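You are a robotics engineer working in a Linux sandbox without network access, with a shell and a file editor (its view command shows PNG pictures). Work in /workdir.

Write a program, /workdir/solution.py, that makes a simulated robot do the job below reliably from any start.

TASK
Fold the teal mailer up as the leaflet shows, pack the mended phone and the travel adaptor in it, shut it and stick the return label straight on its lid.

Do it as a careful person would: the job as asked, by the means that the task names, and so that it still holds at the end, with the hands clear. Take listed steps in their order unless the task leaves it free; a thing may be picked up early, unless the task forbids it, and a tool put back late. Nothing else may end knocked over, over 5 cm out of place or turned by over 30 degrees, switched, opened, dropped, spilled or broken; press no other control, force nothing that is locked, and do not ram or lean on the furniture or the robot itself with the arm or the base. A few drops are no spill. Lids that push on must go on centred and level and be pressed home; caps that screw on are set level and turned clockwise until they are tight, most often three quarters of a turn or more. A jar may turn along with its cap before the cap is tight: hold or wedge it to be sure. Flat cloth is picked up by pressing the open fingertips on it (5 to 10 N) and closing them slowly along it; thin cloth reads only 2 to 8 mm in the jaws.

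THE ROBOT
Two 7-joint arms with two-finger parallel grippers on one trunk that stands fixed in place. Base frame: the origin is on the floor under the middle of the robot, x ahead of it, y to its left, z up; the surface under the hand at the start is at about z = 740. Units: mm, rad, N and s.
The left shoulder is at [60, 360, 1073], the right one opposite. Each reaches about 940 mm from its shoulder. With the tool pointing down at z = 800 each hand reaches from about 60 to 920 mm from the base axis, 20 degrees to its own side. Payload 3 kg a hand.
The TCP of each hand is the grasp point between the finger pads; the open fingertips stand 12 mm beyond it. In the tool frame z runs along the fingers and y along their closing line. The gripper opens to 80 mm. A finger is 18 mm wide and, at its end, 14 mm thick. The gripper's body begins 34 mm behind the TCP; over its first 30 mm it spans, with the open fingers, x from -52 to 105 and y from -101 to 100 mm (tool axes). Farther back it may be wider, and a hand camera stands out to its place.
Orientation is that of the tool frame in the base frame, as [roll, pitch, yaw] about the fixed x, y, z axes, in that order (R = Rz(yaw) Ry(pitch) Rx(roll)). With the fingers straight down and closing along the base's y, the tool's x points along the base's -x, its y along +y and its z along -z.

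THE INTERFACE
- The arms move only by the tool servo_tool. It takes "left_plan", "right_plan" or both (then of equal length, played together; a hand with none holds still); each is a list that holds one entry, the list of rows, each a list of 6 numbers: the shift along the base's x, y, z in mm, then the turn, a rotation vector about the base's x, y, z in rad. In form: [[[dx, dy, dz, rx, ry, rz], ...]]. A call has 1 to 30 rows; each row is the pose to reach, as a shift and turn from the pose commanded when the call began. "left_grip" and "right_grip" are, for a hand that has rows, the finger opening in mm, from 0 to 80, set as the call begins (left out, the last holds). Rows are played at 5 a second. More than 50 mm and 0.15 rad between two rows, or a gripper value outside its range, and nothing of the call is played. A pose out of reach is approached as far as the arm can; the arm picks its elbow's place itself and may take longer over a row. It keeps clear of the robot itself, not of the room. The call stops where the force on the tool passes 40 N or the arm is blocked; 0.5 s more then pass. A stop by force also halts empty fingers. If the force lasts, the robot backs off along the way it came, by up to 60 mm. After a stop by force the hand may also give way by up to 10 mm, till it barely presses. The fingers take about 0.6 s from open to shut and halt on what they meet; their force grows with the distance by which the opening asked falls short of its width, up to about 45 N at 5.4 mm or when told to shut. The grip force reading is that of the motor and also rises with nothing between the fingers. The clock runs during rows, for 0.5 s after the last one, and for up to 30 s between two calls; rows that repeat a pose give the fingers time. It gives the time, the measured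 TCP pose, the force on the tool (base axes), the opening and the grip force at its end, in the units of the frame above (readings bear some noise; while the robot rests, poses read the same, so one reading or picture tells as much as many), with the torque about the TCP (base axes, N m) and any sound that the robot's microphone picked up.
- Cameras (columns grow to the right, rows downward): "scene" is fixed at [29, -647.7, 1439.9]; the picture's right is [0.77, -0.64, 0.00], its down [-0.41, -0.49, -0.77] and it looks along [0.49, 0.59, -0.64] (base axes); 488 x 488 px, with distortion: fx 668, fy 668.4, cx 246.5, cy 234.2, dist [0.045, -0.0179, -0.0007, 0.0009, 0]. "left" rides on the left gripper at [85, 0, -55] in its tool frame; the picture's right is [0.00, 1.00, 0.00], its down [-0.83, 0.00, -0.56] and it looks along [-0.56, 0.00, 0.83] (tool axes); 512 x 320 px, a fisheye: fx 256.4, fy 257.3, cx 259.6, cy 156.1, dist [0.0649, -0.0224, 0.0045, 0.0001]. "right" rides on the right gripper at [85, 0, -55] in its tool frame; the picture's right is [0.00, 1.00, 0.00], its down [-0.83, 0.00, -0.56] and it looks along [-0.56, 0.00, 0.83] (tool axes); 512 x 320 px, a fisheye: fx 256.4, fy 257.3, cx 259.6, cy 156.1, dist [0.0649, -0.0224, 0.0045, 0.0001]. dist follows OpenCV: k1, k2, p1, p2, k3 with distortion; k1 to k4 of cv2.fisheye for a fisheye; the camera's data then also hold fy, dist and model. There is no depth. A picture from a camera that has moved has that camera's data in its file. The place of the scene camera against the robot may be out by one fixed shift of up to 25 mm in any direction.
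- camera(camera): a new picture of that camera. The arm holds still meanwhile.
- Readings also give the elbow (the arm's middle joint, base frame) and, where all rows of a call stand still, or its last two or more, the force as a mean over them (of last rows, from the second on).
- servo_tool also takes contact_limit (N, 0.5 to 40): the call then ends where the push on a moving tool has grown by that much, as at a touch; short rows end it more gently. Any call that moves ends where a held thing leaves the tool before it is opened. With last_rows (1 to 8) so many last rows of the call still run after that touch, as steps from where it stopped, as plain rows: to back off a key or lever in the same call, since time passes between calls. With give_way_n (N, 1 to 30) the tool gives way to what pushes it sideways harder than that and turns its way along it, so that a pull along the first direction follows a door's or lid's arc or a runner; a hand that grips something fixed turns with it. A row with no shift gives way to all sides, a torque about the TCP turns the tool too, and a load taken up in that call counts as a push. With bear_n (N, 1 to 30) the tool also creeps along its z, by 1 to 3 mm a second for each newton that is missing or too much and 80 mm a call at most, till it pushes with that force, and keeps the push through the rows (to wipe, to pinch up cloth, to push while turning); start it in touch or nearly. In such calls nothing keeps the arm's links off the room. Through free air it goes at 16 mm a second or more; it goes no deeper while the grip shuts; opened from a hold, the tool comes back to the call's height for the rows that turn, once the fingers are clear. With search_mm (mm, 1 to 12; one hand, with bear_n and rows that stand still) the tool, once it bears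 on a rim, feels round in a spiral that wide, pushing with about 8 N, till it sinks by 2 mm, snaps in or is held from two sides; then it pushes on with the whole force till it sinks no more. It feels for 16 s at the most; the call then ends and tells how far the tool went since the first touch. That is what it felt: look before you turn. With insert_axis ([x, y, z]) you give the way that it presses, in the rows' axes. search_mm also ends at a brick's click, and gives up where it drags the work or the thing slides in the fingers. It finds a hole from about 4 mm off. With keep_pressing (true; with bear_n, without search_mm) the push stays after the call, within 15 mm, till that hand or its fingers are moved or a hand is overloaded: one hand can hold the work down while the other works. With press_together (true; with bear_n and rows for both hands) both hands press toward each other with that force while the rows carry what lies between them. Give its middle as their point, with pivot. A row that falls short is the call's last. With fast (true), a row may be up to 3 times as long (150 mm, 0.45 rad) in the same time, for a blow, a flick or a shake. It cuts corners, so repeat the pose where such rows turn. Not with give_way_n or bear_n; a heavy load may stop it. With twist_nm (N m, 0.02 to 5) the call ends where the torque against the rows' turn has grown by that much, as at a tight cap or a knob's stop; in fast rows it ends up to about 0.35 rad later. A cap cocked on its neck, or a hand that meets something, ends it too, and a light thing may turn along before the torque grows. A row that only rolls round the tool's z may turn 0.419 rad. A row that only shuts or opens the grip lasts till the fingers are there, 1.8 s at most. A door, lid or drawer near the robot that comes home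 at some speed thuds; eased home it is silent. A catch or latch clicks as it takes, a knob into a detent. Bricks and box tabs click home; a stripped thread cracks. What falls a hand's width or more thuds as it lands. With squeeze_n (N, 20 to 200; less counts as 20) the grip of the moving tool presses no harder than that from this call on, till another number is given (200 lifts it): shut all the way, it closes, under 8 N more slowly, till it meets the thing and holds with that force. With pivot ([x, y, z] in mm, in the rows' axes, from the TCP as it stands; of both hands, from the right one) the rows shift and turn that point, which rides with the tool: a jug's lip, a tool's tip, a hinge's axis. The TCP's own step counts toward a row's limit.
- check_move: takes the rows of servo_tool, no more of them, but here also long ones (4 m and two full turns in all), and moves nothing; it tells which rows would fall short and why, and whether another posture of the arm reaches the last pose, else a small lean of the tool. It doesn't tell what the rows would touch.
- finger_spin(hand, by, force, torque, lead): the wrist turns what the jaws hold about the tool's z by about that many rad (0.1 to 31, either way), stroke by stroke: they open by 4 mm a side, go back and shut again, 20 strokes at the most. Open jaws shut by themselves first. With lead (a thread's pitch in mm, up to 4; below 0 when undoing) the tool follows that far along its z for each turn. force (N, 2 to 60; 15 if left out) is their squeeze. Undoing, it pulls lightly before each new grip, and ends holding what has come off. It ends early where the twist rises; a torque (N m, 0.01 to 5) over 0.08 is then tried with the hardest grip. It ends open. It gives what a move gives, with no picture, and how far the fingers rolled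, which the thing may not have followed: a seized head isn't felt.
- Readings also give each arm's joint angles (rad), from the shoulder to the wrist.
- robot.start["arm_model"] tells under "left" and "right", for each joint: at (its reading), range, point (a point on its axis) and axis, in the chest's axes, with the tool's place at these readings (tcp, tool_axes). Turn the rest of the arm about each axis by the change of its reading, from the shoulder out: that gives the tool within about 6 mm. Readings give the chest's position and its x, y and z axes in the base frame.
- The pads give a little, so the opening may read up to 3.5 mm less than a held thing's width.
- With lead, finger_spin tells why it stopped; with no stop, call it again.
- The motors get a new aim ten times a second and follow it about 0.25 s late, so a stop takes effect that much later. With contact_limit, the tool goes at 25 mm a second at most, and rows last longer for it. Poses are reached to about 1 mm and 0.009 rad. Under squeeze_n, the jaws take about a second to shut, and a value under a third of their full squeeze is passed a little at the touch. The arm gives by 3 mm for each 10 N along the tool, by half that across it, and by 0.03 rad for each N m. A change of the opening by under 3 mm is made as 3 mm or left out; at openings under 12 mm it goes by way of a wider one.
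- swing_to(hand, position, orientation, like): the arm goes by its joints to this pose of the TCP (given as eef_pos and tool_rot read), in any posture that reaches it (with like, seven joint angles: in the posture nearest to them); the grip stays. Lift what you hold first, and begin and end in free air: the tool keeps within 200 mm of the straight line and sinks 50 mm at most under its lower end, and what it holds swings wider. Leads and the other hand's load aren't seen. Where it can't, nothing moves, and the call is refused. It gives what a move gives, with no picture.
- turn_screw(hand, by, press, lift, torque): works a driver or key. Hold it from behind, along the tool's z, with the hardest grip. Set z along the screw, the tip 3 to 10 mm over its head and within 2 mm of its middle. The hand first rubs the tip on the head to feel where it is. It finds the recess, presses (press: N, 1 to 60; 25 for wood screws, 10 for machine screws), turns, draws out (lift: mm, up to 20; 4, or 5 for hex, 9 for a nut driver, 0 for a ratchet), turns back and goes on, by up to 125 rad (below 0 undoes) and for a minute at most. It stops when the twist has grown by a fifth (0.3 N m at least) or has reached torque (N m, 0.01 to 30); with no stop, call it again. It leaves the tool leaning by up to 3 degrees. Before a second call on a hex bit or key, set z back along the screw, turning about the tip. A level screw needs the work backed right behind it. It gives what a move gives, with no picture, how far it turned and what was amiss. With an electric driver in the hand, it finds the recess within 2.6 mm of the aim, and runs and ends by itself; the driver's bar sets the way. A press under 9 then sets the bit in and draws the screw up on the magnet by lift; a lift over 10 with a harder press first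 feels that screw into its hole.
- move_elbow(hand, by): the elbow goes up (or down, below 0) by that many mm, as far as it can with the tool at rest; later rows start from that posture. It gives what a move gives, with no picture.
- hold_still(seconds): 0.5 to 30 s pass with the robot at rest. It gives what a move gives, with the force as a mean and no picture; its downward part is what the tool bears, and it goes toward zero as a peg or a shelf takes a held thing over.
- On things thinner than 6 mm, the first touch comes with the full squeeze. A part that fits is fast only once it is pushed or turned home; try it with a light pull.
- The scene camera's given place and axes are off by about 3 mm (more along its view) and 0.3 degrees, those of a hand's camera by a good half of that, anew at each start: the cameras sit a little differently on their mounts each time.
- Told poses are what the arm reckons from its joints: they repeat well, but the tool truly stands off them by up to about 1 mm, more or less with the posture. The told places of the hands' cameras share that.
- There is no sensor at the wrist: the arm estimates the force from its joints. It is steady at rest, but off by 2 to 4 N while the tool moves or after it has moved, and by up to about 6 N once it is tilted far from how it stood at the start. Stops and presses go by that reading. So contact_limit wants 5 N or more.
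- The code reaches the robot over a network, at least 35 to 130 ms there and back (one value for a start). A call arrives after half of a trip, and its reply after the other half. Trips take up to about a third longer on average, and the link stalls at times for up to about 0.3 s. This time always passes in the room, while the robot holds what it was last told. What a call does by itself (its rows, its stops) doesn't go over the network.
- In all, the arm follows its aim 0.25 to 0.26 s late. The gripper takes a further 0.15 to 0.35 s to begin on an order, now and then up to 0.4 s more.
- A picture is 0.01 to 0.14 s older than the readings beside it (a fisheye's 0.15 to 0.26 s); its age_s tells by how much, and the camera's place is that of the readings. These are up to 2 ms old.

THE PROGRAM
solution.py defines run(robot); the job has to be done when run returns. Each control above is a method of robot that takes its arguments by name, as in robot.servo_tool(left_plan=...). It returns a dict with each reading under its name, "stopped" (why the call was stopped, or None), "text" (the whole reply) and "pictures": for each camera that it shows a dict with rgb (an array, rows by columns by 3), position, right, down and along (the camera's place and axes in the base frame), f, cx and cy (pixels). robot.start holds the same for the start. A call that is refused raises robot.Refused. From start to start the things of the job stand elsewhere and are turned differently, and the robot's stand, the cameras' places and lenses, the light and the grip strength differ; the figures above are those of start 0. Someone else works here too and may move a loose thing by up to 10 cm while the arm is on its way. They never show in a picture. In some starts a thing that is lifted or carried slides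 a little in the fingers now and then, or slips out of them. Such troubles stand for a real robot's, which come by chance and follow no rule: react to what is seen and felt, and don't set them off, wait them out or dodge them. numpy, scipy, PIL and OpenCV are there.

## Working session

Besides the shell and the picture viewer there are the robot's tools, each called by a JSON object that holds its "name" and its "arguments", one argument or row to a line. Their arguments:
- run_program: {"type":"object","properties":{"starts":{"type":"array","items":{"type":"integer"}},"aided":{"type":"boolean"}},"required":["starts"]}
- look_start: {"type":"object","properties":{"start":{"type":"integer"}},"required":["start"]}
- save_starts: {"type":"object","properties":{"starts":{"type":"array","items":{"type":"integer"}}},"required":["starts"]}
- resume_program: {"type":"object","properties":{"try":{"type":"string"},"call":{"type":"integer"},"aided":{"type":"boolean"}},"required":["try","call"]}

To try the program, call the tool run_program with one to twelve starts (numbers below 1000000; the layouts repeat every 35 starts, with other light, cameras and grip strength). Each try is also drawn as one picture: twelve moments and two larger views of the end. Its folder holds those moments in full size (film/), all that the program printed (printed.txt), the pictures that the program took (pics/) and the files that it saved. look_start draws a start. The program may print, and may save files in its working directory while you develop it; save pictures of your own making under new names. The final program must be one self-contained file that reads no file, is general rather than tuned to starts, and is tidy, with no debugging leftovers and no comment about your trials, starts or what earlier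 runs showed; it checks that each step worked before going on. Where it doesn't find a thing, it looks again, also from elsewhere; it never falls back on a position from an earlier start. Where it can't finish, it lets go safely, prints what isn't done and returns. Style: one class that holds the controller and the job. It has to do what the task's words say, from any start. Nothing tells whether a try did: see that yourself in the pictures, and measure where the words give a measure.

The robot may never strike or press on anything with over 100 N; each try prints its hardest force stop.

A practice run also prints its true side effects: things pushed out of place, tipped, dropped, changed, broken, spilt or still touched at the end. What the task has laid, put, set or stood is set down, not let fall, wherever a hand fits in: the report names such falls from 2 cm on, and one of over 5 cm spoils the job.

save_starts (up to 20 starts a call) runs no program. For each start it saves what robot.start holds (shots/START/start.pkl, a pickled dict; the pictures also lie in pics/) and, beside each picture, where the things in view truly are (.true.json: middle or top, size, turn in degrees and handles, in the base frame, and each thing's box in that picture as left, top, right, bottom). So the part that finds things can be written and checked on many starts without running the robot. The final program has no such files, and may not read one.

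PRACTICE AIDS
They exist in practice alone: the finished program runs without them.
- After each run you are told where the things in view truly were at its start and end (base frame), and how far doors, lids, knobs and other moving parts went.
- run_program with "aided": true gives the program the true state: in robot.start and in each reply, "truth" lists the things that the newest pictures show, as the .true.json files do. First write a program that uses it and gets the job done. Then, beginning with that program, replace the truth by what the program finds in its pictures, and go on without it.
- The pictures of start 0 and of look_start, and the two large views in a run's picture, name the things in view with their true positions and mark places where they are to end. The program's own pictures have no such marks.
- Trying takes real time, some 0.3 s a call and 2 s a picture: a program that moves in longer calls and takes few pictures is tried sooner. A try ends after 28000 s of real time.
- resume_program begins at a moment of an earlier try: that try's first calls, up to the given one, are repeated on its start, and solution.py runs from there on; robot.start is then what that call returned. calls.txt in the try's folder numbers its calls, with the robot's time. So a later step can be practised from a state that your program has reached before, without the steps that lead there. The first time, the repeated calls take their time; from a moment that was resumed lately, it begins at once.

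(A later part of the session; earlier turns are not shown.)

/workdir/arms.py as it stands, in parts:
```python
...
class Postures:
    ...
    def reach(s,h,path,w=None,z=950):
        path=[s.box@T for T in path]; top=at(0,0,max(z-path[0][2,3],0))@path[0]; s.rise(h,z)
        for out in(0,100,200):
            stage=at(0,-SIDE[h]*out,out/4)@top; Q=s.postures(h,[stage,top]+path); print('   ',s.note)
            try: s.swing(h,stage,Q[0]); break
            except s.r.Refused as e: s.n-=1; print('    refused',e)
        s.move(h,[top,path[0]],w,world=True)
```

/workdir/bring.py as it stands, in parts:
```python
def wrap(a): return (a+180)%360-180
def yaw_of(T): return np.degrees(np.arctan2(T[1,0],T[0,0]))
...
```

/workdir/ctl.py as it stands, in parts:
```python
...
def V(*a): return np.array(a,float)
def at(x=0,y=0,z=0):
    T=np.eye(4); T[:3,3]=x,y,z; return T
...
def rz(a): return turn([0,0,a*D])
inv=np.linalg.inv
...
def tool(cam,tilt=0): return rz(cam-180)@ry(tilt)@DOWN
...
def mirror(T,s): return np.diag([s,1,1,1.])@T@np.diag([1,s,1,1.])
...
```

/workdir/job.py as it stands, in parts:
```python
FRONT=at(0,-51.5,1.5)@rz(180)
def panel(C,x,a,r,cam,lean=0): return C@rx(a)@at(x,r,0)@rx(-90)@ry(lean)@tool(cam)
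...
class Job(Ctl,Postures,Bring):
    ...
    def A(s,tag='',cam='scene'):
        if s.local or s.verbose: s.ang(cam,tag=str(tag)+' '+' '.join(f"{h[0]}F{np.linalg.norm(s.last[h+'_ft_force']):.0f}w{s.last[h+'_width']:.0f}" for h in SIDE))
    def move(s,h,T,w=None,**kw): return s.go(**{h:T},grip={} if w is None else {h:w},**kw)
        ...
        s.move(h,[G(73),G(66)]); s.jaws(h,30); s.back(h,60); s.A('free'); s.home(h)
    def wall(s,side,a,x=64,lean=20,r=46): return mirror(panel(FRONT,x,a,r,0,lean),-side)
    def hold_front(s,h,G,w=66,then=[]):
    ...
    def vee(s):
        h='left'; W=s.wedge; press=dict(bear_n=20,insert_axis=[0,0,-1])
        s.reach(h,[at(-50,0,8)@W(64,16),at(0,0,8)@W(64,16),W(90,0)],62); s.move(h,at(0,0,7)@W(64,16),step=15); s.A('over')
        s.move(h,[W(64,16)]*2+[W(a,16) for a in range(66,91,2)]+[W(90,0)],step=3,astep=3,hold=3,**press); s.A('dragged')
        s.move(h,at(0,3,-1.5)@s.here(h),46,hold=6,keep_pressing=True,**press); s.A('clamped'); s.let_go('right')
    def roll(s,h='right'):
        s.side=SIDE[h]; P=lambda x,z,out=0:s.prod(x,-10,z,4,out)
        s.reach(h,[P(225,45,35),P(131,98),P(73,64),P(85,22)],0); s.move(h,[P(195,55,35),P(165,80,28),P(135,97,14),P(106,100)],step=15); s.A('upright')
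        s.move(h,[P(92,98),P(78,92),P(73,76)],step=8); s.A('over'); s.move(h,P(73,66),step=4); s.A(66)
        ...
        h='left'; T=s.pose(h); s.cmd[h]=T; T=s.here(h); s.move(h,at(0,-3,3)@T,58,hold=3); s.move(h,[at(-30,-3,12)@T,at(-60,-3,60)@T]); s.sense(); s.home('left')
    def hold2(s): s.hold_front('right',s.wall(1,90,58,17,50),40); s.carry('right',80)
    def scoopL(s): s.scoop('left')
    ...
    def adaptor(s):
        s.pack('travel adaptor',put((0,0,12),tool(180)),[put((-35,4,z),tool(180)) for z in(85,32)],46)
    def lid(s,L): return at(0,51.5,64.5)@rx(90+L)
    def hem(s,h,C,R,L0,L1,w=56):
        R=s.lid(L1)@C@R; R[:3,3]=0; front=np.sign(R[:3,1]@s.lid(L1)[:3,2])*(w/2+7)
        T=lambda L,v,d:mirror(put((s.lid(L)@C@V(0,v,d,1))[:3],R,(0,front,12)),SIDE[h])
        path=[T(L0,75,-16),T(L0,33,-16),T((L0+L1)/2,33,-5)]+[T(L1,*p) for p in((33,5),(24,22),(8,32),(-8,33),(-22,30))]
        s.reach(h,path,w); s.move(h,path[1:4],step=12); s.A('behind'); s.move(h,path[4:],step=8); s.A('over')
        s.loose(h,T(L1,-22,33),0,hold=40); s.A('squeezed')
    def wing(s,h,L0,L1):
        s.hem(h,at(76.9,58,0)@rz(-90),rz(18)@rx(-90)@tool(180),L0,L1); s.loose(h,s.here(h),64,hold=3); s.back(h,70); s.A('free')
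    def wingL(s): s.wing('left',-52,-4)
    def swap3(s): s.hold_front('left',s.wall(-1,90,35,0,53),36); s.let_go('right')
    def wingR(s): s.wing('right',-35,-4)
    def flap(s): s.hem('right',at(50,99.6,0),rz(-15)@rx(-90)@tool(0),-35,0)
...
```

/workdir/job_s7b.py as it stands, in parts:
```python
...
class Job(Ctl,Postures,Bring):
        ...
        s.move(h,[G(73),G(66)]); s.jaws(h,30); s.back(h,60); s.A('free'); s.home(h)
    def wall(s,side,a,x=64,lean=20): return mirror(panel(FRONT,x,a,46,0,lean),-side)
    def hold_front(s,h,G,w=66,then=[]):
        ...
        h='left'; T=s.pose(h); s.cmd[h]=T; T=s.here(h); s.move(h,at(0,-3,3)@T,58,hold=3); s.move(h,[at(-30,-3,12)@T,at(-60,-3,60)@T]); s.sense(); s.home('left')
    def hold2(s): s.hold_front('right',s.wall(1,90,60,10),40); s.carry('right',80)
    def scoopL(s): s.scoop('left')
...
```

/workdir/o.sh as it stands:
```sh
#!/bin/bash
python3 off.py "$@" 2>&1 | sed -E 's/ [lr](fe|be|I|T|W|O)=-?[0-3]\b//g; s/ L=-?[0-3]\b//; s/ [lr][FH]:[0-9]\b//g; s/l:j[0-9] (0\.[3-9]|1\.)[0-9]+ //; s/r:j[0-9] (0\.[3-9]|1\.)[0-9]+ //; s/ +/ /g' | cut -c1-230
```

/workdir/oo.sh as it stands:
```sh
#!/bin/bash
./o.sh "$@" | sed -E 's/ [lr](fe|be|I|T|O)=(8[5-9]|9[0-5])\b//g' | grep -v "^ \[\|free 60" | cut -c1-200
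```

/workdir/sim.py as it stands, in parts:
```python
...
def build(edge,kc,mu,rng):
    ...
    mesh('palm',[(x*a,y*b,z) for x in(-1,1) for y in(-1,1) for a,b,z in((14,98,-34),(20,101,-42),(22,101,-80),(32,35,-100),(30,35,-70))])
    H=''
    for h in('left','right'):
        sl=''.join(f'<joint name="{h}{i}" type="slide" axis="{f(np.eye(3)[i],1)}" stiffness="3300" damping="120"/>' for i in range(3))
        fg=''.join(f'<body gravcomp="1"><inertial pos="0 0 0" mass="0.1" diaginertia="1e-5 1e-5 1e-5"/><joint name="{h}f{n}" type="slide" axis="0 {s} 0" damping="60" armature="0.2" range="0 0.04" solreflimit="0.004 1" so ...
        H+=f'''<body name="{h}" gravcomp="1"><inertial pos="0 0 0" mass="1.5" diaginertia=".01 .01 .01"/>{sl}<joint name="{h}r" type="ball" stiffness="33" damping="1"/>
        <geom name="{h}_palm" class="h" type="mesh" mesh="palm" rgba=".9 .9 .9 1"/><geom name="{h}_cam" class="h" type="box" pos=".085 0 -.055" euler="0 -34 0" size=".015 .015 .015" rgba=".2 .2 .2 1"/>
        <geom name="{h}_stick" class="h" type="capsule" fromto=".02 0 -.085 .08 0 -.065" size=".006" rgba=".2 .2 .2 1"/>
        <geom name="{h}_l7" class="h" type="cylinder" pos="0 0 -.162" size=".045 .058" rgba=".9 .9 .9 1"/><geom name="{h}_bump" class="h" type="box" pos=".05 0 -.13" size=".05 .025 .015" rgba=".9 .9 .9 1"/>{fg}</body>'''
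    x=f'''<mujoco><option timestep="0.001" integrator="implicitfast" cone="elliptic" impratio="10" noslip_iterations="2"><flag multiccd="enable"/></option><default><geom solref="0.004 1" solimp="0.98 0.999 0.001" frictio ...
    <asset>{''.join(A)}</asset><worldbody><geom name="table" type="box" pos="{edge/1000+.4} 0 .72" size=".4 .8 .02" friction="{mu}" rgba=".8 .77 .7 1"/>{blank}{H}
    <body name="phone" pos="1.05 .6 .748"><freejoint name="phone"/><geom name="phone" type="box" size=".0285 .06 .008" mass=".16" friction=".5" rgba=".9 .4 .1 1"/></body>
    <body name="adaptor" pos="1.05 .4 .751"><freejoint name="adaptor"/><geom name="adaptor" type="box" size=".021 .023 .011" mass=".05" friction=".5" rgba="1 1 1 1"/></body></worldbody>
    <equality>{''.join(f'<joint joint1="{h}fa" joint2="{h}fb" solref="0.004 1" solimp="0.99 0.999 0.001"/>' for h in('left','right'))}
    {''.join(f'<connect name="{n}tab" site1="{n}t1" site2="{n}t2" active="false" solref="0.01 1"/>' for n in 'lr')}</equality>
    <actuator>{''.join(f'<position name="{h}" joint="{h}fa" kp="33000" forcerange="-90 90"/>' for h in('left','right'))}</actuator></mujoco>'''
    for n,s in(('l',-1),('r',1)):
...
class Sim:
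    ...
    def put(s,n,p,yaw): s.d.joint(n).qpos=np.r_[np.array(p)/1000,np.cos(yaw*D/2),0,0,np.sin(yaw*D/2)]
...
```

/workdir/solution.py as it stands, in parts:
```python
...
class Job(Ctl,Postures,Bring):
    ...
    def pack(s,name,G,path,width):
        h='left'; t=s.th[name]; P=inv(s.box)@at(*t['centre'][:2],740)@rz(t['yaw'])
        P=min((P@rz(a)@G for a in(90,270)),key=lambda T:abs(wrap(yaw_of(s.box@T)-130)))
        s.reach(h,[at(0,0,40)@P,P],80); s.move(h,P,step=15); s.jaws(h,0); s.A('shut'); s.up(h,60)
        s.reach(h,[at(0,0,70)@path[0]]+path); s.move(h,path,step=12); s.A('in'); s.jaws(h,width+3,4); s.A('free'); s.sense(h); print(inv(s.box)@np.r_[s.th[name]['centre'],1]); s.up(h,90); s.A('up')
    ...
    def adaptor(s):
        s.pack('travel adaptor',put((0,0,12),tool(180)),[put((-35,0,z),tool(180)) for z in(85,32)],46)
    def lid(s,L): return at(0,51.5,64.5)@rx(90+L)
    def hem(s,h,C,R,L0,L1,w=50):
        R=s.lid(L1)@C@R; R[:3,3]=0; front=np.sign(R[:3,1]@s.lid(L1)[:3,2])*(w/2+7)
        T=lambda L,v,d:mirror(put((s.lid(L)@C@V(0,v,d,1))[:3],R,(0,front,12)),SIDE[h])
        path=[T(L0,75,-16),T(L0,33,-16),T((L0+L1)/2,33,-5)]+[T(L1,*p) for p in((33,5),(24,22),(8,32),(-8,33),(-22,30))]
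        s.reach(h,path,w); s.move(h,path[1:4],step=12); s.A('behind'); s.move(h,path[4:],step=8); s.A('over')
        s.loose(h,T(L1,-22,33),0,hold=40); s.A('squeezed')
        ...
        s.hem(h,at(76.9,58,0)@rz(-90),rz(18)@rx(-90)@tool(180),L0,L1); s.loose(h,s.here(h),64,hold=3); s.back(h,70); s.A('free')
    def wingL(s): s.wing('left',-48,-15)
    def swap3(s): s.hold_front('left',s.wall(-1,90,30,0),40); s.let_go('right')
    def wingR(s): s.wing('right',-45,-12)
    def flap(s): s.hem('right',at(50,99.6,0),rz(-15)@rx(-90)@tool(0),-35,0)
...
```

{"name": "resume_program", "arguments": {
  "try": "064_start33",
  "call": 260,
  "aided": true
}}

```text
start 33: the program ran to its end; ended at 467 s after 42 calls; force stops 0; side effects: ret box front is still touched; picture: runs/065_start33/film.png
truly, at the start (base frame, mm): teal mailer middle [545.0, 33.0, 741.0], turned -99.0 degrees; mended phone middle [655.0, 378.0, 748.0], turned 86.0 degrees; teal mailer inside top [549.0, 32.0, 743.0], turned -99.0 degrees; travel adaptor middle [496.0, 517.0, 751.0], turned 148.0 degrees; return label middle [546.0, -275.0, 815.0], turned -81.0 degrees; label feeder middle [596.0, -267.0, 777.0], turned -81.0 degrees; teal mailer right lid wing middle [692.0, -92.0, 741.0], turned to 0.0 degrees (shut 90.0, open 0.0); teal mailer right back ear middle [609.0, -86.0, 741.0], turned to 0.0 degrees (shut 90.0, open 0.0); teal mailer right wall top middle [521.0, -120.0, 741.0], turned to -0.0 degrees (shut 90.0, open 0.0); teal mailer right outer wall middle [526.0, -86.0, 741.0], turned to -0.0 degrees (shut 90.0, open 0.0); teal mailer right inner wall middle [516.0, -154.0, 741.0], turned to -0.0 degrees (shut 90.0, open 0.0); teal mailer lid middle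 [707.0, 7.0, 741.0], turned to -0.0 degrees (shut 90.0, open 0.0); teal mailer left inner wall middle [574.0, 219.0, 741.0], turned to -0.0 degrees (shut 90.0, open 0.0); teal mailer back wall middle [627.0, 20.0, 741.0], turned to -0.0 degrees (shut 90.0, open 0.0); teal mailer left wall top middle [569.0, 186.0, 741.0], turned to -0.0 degrees (shut 90.0, open 0.0); teal mailer tuck flap middle [784.0, -5.0, 741.0], turned to -0.0 degrees (shut 90.0, open 0.0)
truly, at the end (base frame, mm): teal mailer middle [530.0, 80.0, 742.0], turned -90.0 degrees; mended phone middle [532.0, 87.0, 752.0], turned 0.0 degrees; teal mailer inside top [534.0, 80.0, 744.0], turned -90.0 degrees; travel adaptor middle [436.0, 477.0, 751.0], turned 149.0 degrees; return label middle [546.0, -275.0, 815.0], turned -81.0 degrees; teal mailer right front ear middle [501.0, -5.0, 772.0], turned to 89.4 degrees (shut 90.0, open 0.0); teal mailer right inner wall middle [530.0, -1.0, 774.0], turned to 89.7 degrees (shut 90.0, open 0.0); teal mailer right outer wall middle [530.0, -8.0, 774.0], turned to 89.6 degrees (shut 90.0, open 0.0); teal mailer right wall top middle [530.0, -5.0, 805.0], turned to 89.6 degrees (shut 90.0, open 0.0); teal mailer front wall middle [478.0, 80.0, 774.0], turned to 89.9 degrees (shut 90.0, open 0.0); teal mailer left wall top middle [530.0, 165.0, 805.0], turned to 86.8 degrees (shut 90.0, open 0.0); teal mailer right back ear middle [559.0, -5.0, 772.0], turned to 89.4 degrees (shut 90.0, open 0.0); teal mailer lid middle [618.0, 80.0, 840.0], turned to -43.8 degrees (shut 90.0, open 0.0); teal mailer left inner wall middle [530.0, 162.0, 775.0], turned to 92.6 degrees (shut 90.0, open 0.0); teal mailer left outer wall middle [530.0, 169.0, 774.0], turned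 to 89.6 degrees (shut 90.0, open 0.0); teal mailer left front ear middle [501.0, 165.0, 772.0], turned to 89.4 degrees (shut 90.0, open 0.0)
truly, parts that move: teal mailer right lid wing turns from 90 (shut) to 0 (open) degrees: 0 at the start, -4.9 to 0 on the way, -4.8 at the end; teal mailer right back ear turns from 90 (shut) to 0 (open) degrees: 0 at the start, 0 to 89.7 on the way, 89.4 at the end; teal mailer right wall top turns from 90 (shut) to 0 (open) degrees: -0 at the start, -0 to 89.7 on the way, 89.6 at the end; teal mailer right outer wall turns from 90 (shut) to 0 (open) degrees: -0 at the start, -0 to 90.2 on the way, 89.6 at the end; teal mailer right inner wall turns from 90 (shut) to 0 (open) degrees: -0 at the start, -0 to 110.3 on the way, 89.7 at the end; teal mailer lid turns from 90 (shut) to 0 (open) degrees: -0 at the start, -76 to -0 on the way, -43.8 at the end; teal mailer left inner wall turns from 90 (shut) to 0 (open) degrees: -0 at the start, -0 to 109.5 on the way, 92.6 at the end; teal mailer back wall turns from 90 (shut) to 0 (open) degrees: -0 at the start, -0 to 91.2 on the way, 88.4 at the end
== open_lid 260 403
    left margin 0.40 out 330 free 46 [-1.18, 0.56, 1.65, 2.48, -0.66, 0.76, -0.61]
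[266] back lF4w0 rF1w3 B=88 F=89 lbe=89 lfe=89 lI=93 lO=90 lT=87 L=-76 rfe=89 rI=90 rO=90 rT=90 | base [1. 0. 2.] yaw -91.0 t1
[268] open lF1w0 rF1w3 B=89 F=90 lbe=89 lfe=89 lI=93 lO=90 lT=87 L=-44 rfe=89 rI=90 rO=90 rT=90 | base [0. 0. 2.] yaw -90.0 t1
== phone 268 419
    left margin 0.40 out 330 free 60 [-1.17, 0.21, 1.11, 2.36, -0.33, 0.5, 0.12]
[274] shut lF3w57 rF1w3 B=89 F=90 lfe=89 lI=93 lO=90 lT=87 L=-44 rfe=89 rI=90 rW=-5 rO=90 rT=90 | base [0. 0. 2.] yaw -90.0 t1
    left margin 0.40 out 330 free 25 [-0.89, 0.38, 1.35, 2.27, -0.56, 0.9, -0.74]
[280] in lF7w57 rF1w3 B=89 F=90 lbe=89 lfe=89 lI=93 lO=90 lT=87 L=-64 rfe=89 rI=90 rO=90 rT=90 | base [ 0. -1.  2.] yaw -90.0 t1
[282] free lF5w59 rF3w3 B=89 F=90 lbe=89 lfe=89 lI=93 lO=90 lT=87 L=-64 rfe=89 rI=90 rO=90 rT=90 | base [-1. -1.  2.] yaw -90.0 t1
[283] sense B=89 F=90 lbe=89 lfe=89 lI=93 lO=90 lT=87 rbe=89 rfe=89 rI=90 rO=90 rT=90 | base [-1. -1.  2.] yaw -90.0 t1
[-7.  2. 12.  1.]
[285] up lF1w60 rF1w3 F=90 lI=93 lW=-3 lO=90 lT=87 L=-44 rbe=89 rfe=89 rI=90 rO=90 rT=90 | base [1. 1. 2.] yaw -90.0 t1
== adaptor 285 442
    left margin 0.40 out 330 free 60 [-2.15, 0.27, 1.79, 2.48, -0.39, 0.76, -2.19]
[291] shut lF3w0 rF1w3 B=89 F=90 lfe=89 lI=93 lO=90 lT=87 L=-44 rbe=89 rfe=89 rI=90 rO=90 rT=90 | base [1. 1. 2.] yaw -90.0 t1
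    left margin 0.40 out 330 free 22 [-0.81, 0.43, 1.32, 2.24, -0.56, 0.87, -0.7]
[297] in lF6w0 rF2w3 B=89 F=90 lbe=89 lfe=89 lI=93 lO=90 lT=87 rbe=89 rfe=89 rI=90 rO=90 rT=90 | base [1. 0. 2.] yaw -90.0 t1
[299] free lF3w48 rF4w3 B=88 F=90 lbe=89 lfe=89 lI=93 lO=90 lT=87 rbe=89 rfe=89 rI=90 rO=90 rT=90 | base [1. 0. 2.] yaw -90.0 t1
[300] sense B=88 F=90 lbe=89 lfe=89 lI=93 lO=90 lT=87 L=-69 rbe=89 rfe=89 rI=90 rO=90 rT=90 | base [1. 0. 2.] yaw -90.0 t1
[-397.  -93.   11.    1.]
[302] up lF2w49 rF1w3 F=90 lfe=89 lI=93 lO=90 lT=87 L=-44 rbe=89 rfe=89 rI=90 rO=90 rT=90 | base [0. 1. 2.] yaw -90.0 t1
```

```bash
cd /workdir && python3 - <<'E'
s=open('sim.py').read()
s=s.replace('''<geom name="{h}_l7" class="h" type="cylinder" pos="0 0 -.16" size=".05 .06" rgba=".9 .9 .9 1"/>''','''<geom name="{h}_l7" class="h" type="cylinder" pos="0 0 -.162" size=".045 .058" rgba=".9 .9 .9 1"/><geom name="{h}_bump" class="h" type="box" pos=".05 0 -.13" size=".05 .025 .015" rgba=".9 .9 .9 1"/>''')
open('sim.py','w').write(s)
s=open('job.py').read()
s=s.replace("def wall(s,side,a,x=64,lean=20): return mirror(panel(FRONT,x,a,46,0,lean),-side)","def wall(s,side,a,x=64,lean=20,r=46): return mirror(panel(FRONT,x,a,r,0,lean),-side)")
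s=s.replace("s.wall(1,90,60,10),40)","s.wall(1,90,58,17,50),40)").replace("s.wall(-1,90,30,0),40)","s.wall(-1,90,35,0,53),36)")
s=s.replace("s.wing('left',-48,-15)","s.wing('left',-52,-4)").replace("s.wing('right',-45,-12)","s.wing('right',-35,-4)").replace("L0,L1,w=50)","L0,L1,w=56)").replace("put((-35,0,z),tool(180))","put((-35,4,z),tool(180))")
s=s.replace("        h='left'; t=s.th[name]; P=inv(s.box)@at(*t['centre'][:2],740)@rz(t['yaw'])\n        P=min((P@rz(a)@G for a in(90,270)),key=lambda T:abs(wrap(yaw_of(s.box@T)-130)))\n        s.reach(h,[at(0,0,40)@P,P],80); s.move(h,P,step=15);","""        h='left'
        for k in range(2):
            t=s.th[name]; P=inv(s.box)@at(*t['centre'][:2],740)@rz(t['yaw'])
            P=min((P@rz(a)@G for a in(90,270)),key=lambda T:abs(wrap(yaw_of(s.box@T)-130)))
            s.reach(h,[at(0,0,60)@P,P],80); s.A('look',h)
            if np.abs(V(*s.th[name]['centre'])-t['centre']).max()<2: break
        s.move(h,P,step=15);""")
open('job.py','w').write(s)
E
./o.sh 1 12 > v/o.txt; ./oo.sh 13 24 200,25,0.9,40 | sed -n '/rollL/,$p' | grep -v "^\[.*\] \(36\|20\|0\|17\|14\|11\|w10\|touch\|sense\|up\|look\)"
```

```text
== rollL
[223] over lF10w-0 rF4w3 B=84 F=88 lI=12 lT=57 | base [ 0.1 -0.2 1.5] yaw -90.6 t0 | <finb~lI:10 lF:12 | gap 17PL
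[225] 66 lF10w-0 rF4w3 B=84 F=88 lI=15 lT=77 | base [ 0.2 -0.2 1.5] yaw -90.6 t0 | <finb~lI:10 lF:11 | gap 17PL
== latchL
[227] open lF6w60 rF4w3 B=84 F=88 lI=16 lT=76 | base [ 0.3 -0.2 1.5] yaw -90.6 t0 | <fina~lI:3 <finb~lI:10 lF:11 | gap 19PL
[229] down lF7w60 rF4w3 B=84 F=88 lI=45 | base [ 0.2 -0.2 1.5] yaw -90.7 t0 | <finb~lI:7 <padb~lI:6 | gap 14PP
== seatL
 # 243 ['click']
[248] open lF0w30 rF2w3 B=84 F=88 | base [-0.3 -0.9 2.1] yaw -90.6 t1 | <palm~lT:28 lF:28 | gap 28PP
== open_lid
[256] back lF9w-0 rF7w3 B=84 F=87 L=-69 | base [0.5 0.8 2.9] yaw -91.2 t2 | <palm~L:10 lF:11 rF:10 | gap 37PL
[258] open lF0w-0 rF5w3 B=84 F=87 L=-36 | base [0.4 0.1 2.6] yaw -90.8 t1 | <palm~L:6 | gap 64LL
== phone
[265] shut lF0w57 rF5w3 B=84 F=87 L=-36 | base [0.5 0.1 2.6] yaw -90.8 t1 | <pada~phone:45 <padb~phone:45 | gap 268PP
 left margin 0.40 out 330 free 40 [-0.88, 0.39, 1.34, 2.26, -0.57, 0.9, -0.75]
[271] in lF8w57 rF6w3 B=84 F=87 L=-53 | base [0.5 0.1 2.8] yaw -90.9 t1 | <pada~phone:46 <padb~phone:45 <palm~L:7 | gap 46LL
[273] free lF7w60 rF6w3 B=84 F=87 L=-53 | base [0.6 0.1 2.9] yaw -90.9 t2 | <finb~F:1 <pada~phone:26 <padb~phone:25 <palm~L:7 | gap 46LL
[-7.8 0.2 12.4 1. ]
== adaptor
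[283] shut lF0w42 rF5w3 B=84 F=87 L=-35 | base [0.1 0. 2.6] yaw -90.9 t1 | <pada~adaptor:45 <padb~adaptor:45 | gap 391BL
 left margin 0.40 out 330 free 37 [-0.53, 0.24, 1.02, 2.24, -0.29, 0.8, -0.9]
[289] in lF7w42 rF7w3 B=84 F=87 L=-60 | base [0.1 0.1 2.9] yaw -90.9 t2 | <pada~adaptor:45 <padb~adaptor:45 <palm~L:9 | gap 41LL
[291] free lF8w49 rF7w3 B=84 F=87 L=-60 | base [0.1 0.1 2.9] yaw -91.0 t2 | <pada~adaptor:26 <padb~adaptor:26 <palm~L:7 | gap 41LL
[-35.2 4.4 31.3 1. ]
== wingL
[299] behind lF4w56 rF3w3 B=89 F=90 lW=15 L=-7 | base [-2.8 -3.9 3.1] yaw -88.7 t1 | <fina~lW:5 | gap 62LW
[301] over lF14w56 rF18w3 B=91 F=89 lW=116 K=2 | base [4.4 1.2 5.2] yaw -93.3 t2 | <fina~lW:21 <pada~lW:9 >palm~L:8 >palm~rW:4 lF:24 lH:24 rF:22 rH:21 | gap 104TP
[304] squeezed lF12w4 rF14w3 B=91 F=89 lW=170 L=-8 K=2 | base [ 3.2 -0.1 4.2] yaw -93.0 t2 | <fina~lW:9 <pada~lW:45 <padb~L:45 <padb~lW:14 lF:17 lH:15 rF:20 rH:19 | g
[307] free lF0w64 rF3w3 B=91 F=89 lW=99 L=-22 K=2 | base [-2.5 -2.1 3. ] yaw -90.3 t1 | <fina~lW:1 <pada~lW:28 <padb~L:20 <padb~lW:8 lF:13 lH:12 rF:14 rH:13 | gap 103
== swap3
 left margin 0.40 out 330 free 27 [-1.03, 0.36, 1.56, 2.39, -0.51, 0.81, -0.7]
[312] round lF1w36 rF5w3 B=91 F=89 lW=98 L=-20 | base [-4.7 -2.6 3.2] yaw -89.7 t1 | <fina~adaptor:2 | gap 29LL
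[314] held lF4w3 rF6w3 B=91 F=89 lW=98 L=-22 | base [-3.7 -0.5 3.8] yaw -90.8 t2 | | gap 29LL
== wingR
[322] behind lF5w3 rF4w56 B=91 F=89 lW=98 L=-5 rW=11 K=2 | base [ 1.6 -1.5 6. ] yaw -92.3 t1 | >finb~rW:4 | gap 27WP
[324] over lF11w3 rF10w56 B=91 F=88 lW=97 L=-8 rW=113 K=2 | base [-4.4 1.3 4.8] yaw -86.9 t2 | <palm~L:11 >finb~rW:17 >padb~rW:1 lF:21 lH:20 rF:20 rH:20 | gap 62PT
[327] squeezed lF14w3 rF17w5 B=91 F=88 lW=97 L=-4 rW=170 | base [-2.8 -0.3 4.4] yaw -88.3 t2 | >finb~rW:11 >pada~L:35 >pada~rW:11 >padb~rW:45 lF:15 lH:15 rF:17 rH:15 
[330] free lF2w3 rF0w64 B=91 F=87 lW=97 L=-21 rW=100 | base [ 2.7 -0.3 3.9] yaw -90.6 t2 | >finb~rW:0 >pada~L:22 >pada~rW:6 >padb~rW:27 lF:13 lH:13 rF:17 rH:16 | gap 
== flap
 right margin 0.40 out 330 free 54 [-0.13, 1.07, 1.01, 1.22, -0.69, 1.11, -0.79]
[335] behind lF5w3 rF5w56 B=91 F=87 lW=98 rW=99 K=8 | base [ 4.8 -1.2 4.5] yaw -92.3 t1 | <palm~L:8 >fina~K:5 >palm~K:9 | gap 32WP
[337] HALT force right 41 B=91 F=87 lW=98 L=4 rW=99 K=85 | base [ 4.6 -2.6 3.5] yaw -92.7 t2 | <palm~K:6 <palm~L:18 >fina~K:33 lF:14 lH:12 rF:42 rH:12 | gap 23WP
```

```bash
cd /workdir && ls && wc -l ctl.py arms.py bring.py job.py sim.py off.py mk.py vis.py && cat ctl.py
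```

```text
arms.py
bring.py
clr.py
ctl.py
dev.py
devlib.py
e1.py
e2.py
e3.py
e4.py
e5.py
fitc.py
g1.py
jl.py
job.py
job_D.py
job_h2.py
job_keep.py
job_s7a.py
job_s7b.py
job_tent.py
job_v1.py
kin.py
lib0.py
loc.py
mk.py
mom.py
mont.py
o.sh
off.py
oo.sh
pics
runs
shots
sim.py
solution.py
start0
t1.py
t2.py
t3.py
t4.py
t5.py
t6.py
t7.py
t8.py
t9.py
truth.py
v
vis.py
   86 ctl.py
   44 arms.py
   44 bring.py
  145 job.py
  194 sim.py
   17 off.py
   23 mk.py
   29 vis.py
  582 total
import numpy as np, cv2, time
from scipy.spatial.transform import Rotation as Rot
np.set_printoptions(precision=1,suppress=True,linewidth=200)
D=np.pi/180
def V(*a): return np.array(a,float)
def at(x=0,y=0,z=0):
    T=np.eye(4); T[:3,3]=x,y,z; return T
def turn(v):
    T=np.eye(4); T[:3,:3]=Rot.from_rotvec(v).as_matrix(); return T
def rx(a): return turn([a*D,0,0])
def ry(a): return turn([0,a*D,0])
def rz(a): return turn([0,0,a*D])
inv=np.linalg.inv
DOWN=np.diag([-1.,1,-1,1])
def tool(cam,tilt=0): return rz(cam-180)@ry(tilt)@DOWN
def put(p,R,off=(0,0,12)): return at(*p)@R@at(*-V(*off))
def mirror(T,s): return np.diag([s,1,1,1.])@T@np.diag([1,s,1,1.])
def sind(a): return np.sin(a*D)
def cosd(a): return np.cos(a*D)
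SH={'teal mailer ':'','front wall':'F','back wall':'B','left ':'l','right ':'r','front ear':'fe','back ear':'be','outer wall':'O','wall top':'T','inner wall':'I','lid wing':'W','tuck flap':'K','lid':'L'}
LOG=[]
class Halt(Exception): pass
class Ctl:
    def __init__(s,robot):
        s.r=robot; s.last=robot.start; s.n=0; s.cmd={h:s.pose(h) for h in('left','right')}; s.box=at(0,0,740); s.th={}; s.local=type(robot).__name__=='Sim'
        s.model=robot.start.get('arm_model'); s.chest=at(*robot.start['chest position']); s.chest[:3,:3]=np.array(robot.start['chest axes']).T
        for t in robot.start.get('truth') or []: s.th[t['name']]=t
    def pose(s,h):
        T=at(*s.last[h+'_eef_pos']); T[:3,:3]=Rot.from_euler('xyz',s.last[h+'_tool_rot']).as_matrix(); return T
    def frame(s):
        m=s.th['teal mailer']; s.box=at(m['centre'][0],m['centre'][1],740)@rz(m['yaw'])
    def here(s,h): return inv(s.box)@s.cmd[h]
    def go(s,step=45,astep=8,grip={},hold=0,world=False,ease=True,**kw):
        T={h:kw.pop(h) for h in('left','right') if h in kw}
        T={h:[q if world else s.box@q for q in ([w] if isinstance(w,np.ndarray) else w)] for h,w in T.items()}
        for h in grip: T.setdefault(h,[s.cmd[h]])
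        K=max(len(w) for w in T.values()); T={h:[s.cmd[h]]+w+[w[-1]]*(K-len(w)) for h,w in T.items()}
        d={h:[(b[:3,3]-a[:3,3],Rot.from_matrix(b[:3,:3]@a[:3,:3].T).as_rotvec()) for a,b in zip(w,w[1:])] for h,w in T.items()}
        cost=np.max([[max(np.linalg.norm(p)/step,np.linalg.norm(v)/D/astep,1e-6) for p,v in w] for w in d.values()],0); cum=np.r_[0,np.cumsum(cost)]
        tail=[0.12,0.3,0.6] if ease and np.linalg.norm([w[-1][0] for w in d.values()],axis=1).max()/cost[-1]>12 else []
        left=np.r_[0,np.cumsum(tail)]; left=left[left<cum[-1]]; n=int(np.ceil(cum[-1]-left[-1]-1e-6)) or 1
        us=np.r_[np.linspace(0,cum[-1]-left[-1],n+1)[1:-1],cum[-1]-left[::-1]]; rows={h:[] for h in T}
        for u in us:
            k=min(np.searchsorted(cum,u,'right')-1,K-1); t=(u-cum[k])/cost[k]
            for h in T:
                Q=turn(d[h][k][1]*t)@T[h][k]; Q[:3,3]=T[h][k][:3,3]+d[h][k][0]*t; rows[h].append(Q)
        for h in T: rows[h]+=[rows[h][-1]]*hold
        N=len(us)+hold; i=0
        while i<N:
            m=min(N-i,20 if N-i>30 else 30); a={}
            rel=lambda h,Q:np.r_[Q[:3,3]-s.cmd[h][:3,3],Rot.from_matrix(Q[:3,:3]@s.cmd[h][:3,:3].T).as_rotvec()]
            while m>1 and max(np.linalg.norm(rel(h,Q)[3:]) for h in T for Q in rows[h][i:i+m])>2.9: m-=1
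            for h in T:
                a[h+'_plan']=[[rel(h,Q).tolist() for Q in rows[h][i:i+m]]]
                if h in grip: a[h+'_grip']=grip[h]
            s.last=s.r.servo_tool(**a,**kw); s.n+=1; i+=m
            LOG.append((s.n,{h:rows[h][i-m:i] for h in T},{k:v for k,v in s.last.items() if k not in('pictures','truth','text')}))
            short='out of reach' in s.last['text']
            for h in T: s.cmd[h]=s.pose(h) if s.last['stopped'] or short or 'bear_n' in kw else rows[h][i-1]
            ex=[l[:300] for l in s.last['text'].split('\n') if l and not l.startswith(('left_','right_','chest','clock','left joints allow','right joints allow','stops so'))]
            if ex: print('   #',s.n,ex)
            if short or s.last['stopped']:
                if short or 'contact_limit' not in kw: raise Halt(s.last['stopped'])
                break
        return s.last
    def swing(s,h,T,like):
        s.n+=1; s.last=s.r.swing_to(hand=h,position=T[:3,3].tolist(),orientation=Rot.from_matrix(T[:3,:3]).as_euler('xyz').tolist(),like=list(like)); s.cmd[h]=s.pose(h)
        LOG.append((s.n,{h:[]},{k:v for k,v in s.last.items() if k not in('pictures','truth','text')}))
        if s.last['stopped']: raise Halt(s.last['stopped'])
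    def st(s,*hs,tag=''):
        R=s.box[:3,:3].T
        print(f'[{s.n}]',tag,*[x for h in hs for x in (h[0],'p',(inv(s.box)@s.pose(h))[:3,3],'e',R@(s.pose(h)-s.cmd[h])[:3,3],'F',R@s.last[h+'_ft_force'],'w',s.last[h+'_width'])])
    def ang(s,*cams,tag=''):
        seen={}
        for c in cams or ['scene']:
            s.n+=1
            for t in s.r.camera(camera=c).get('truth') or []: seen[t['name']]=t
        s.th.update(seen); o=[]
        for n,t in sorted(seen.items()):
            if 'now' in t and abs(t['now'])>1.5:
                for a,b in SH.items(): n=n.replace(a,b)
                o.append(f"{n}={t['now']:.0f}")
        m=seen.get('teal mailer')
        if m: o+=['| base',str((inv(s.box)@np.r_[m['centre'],1])[:3]),f"yaw {m['yaw']:.1f} t{m['tilt']:.0f}"]
        if s.local: o+=['|',s.r.contacts()]; s.r.snap(tag)
        print(f'[{s.n}]',tag,' '.join(o))
```

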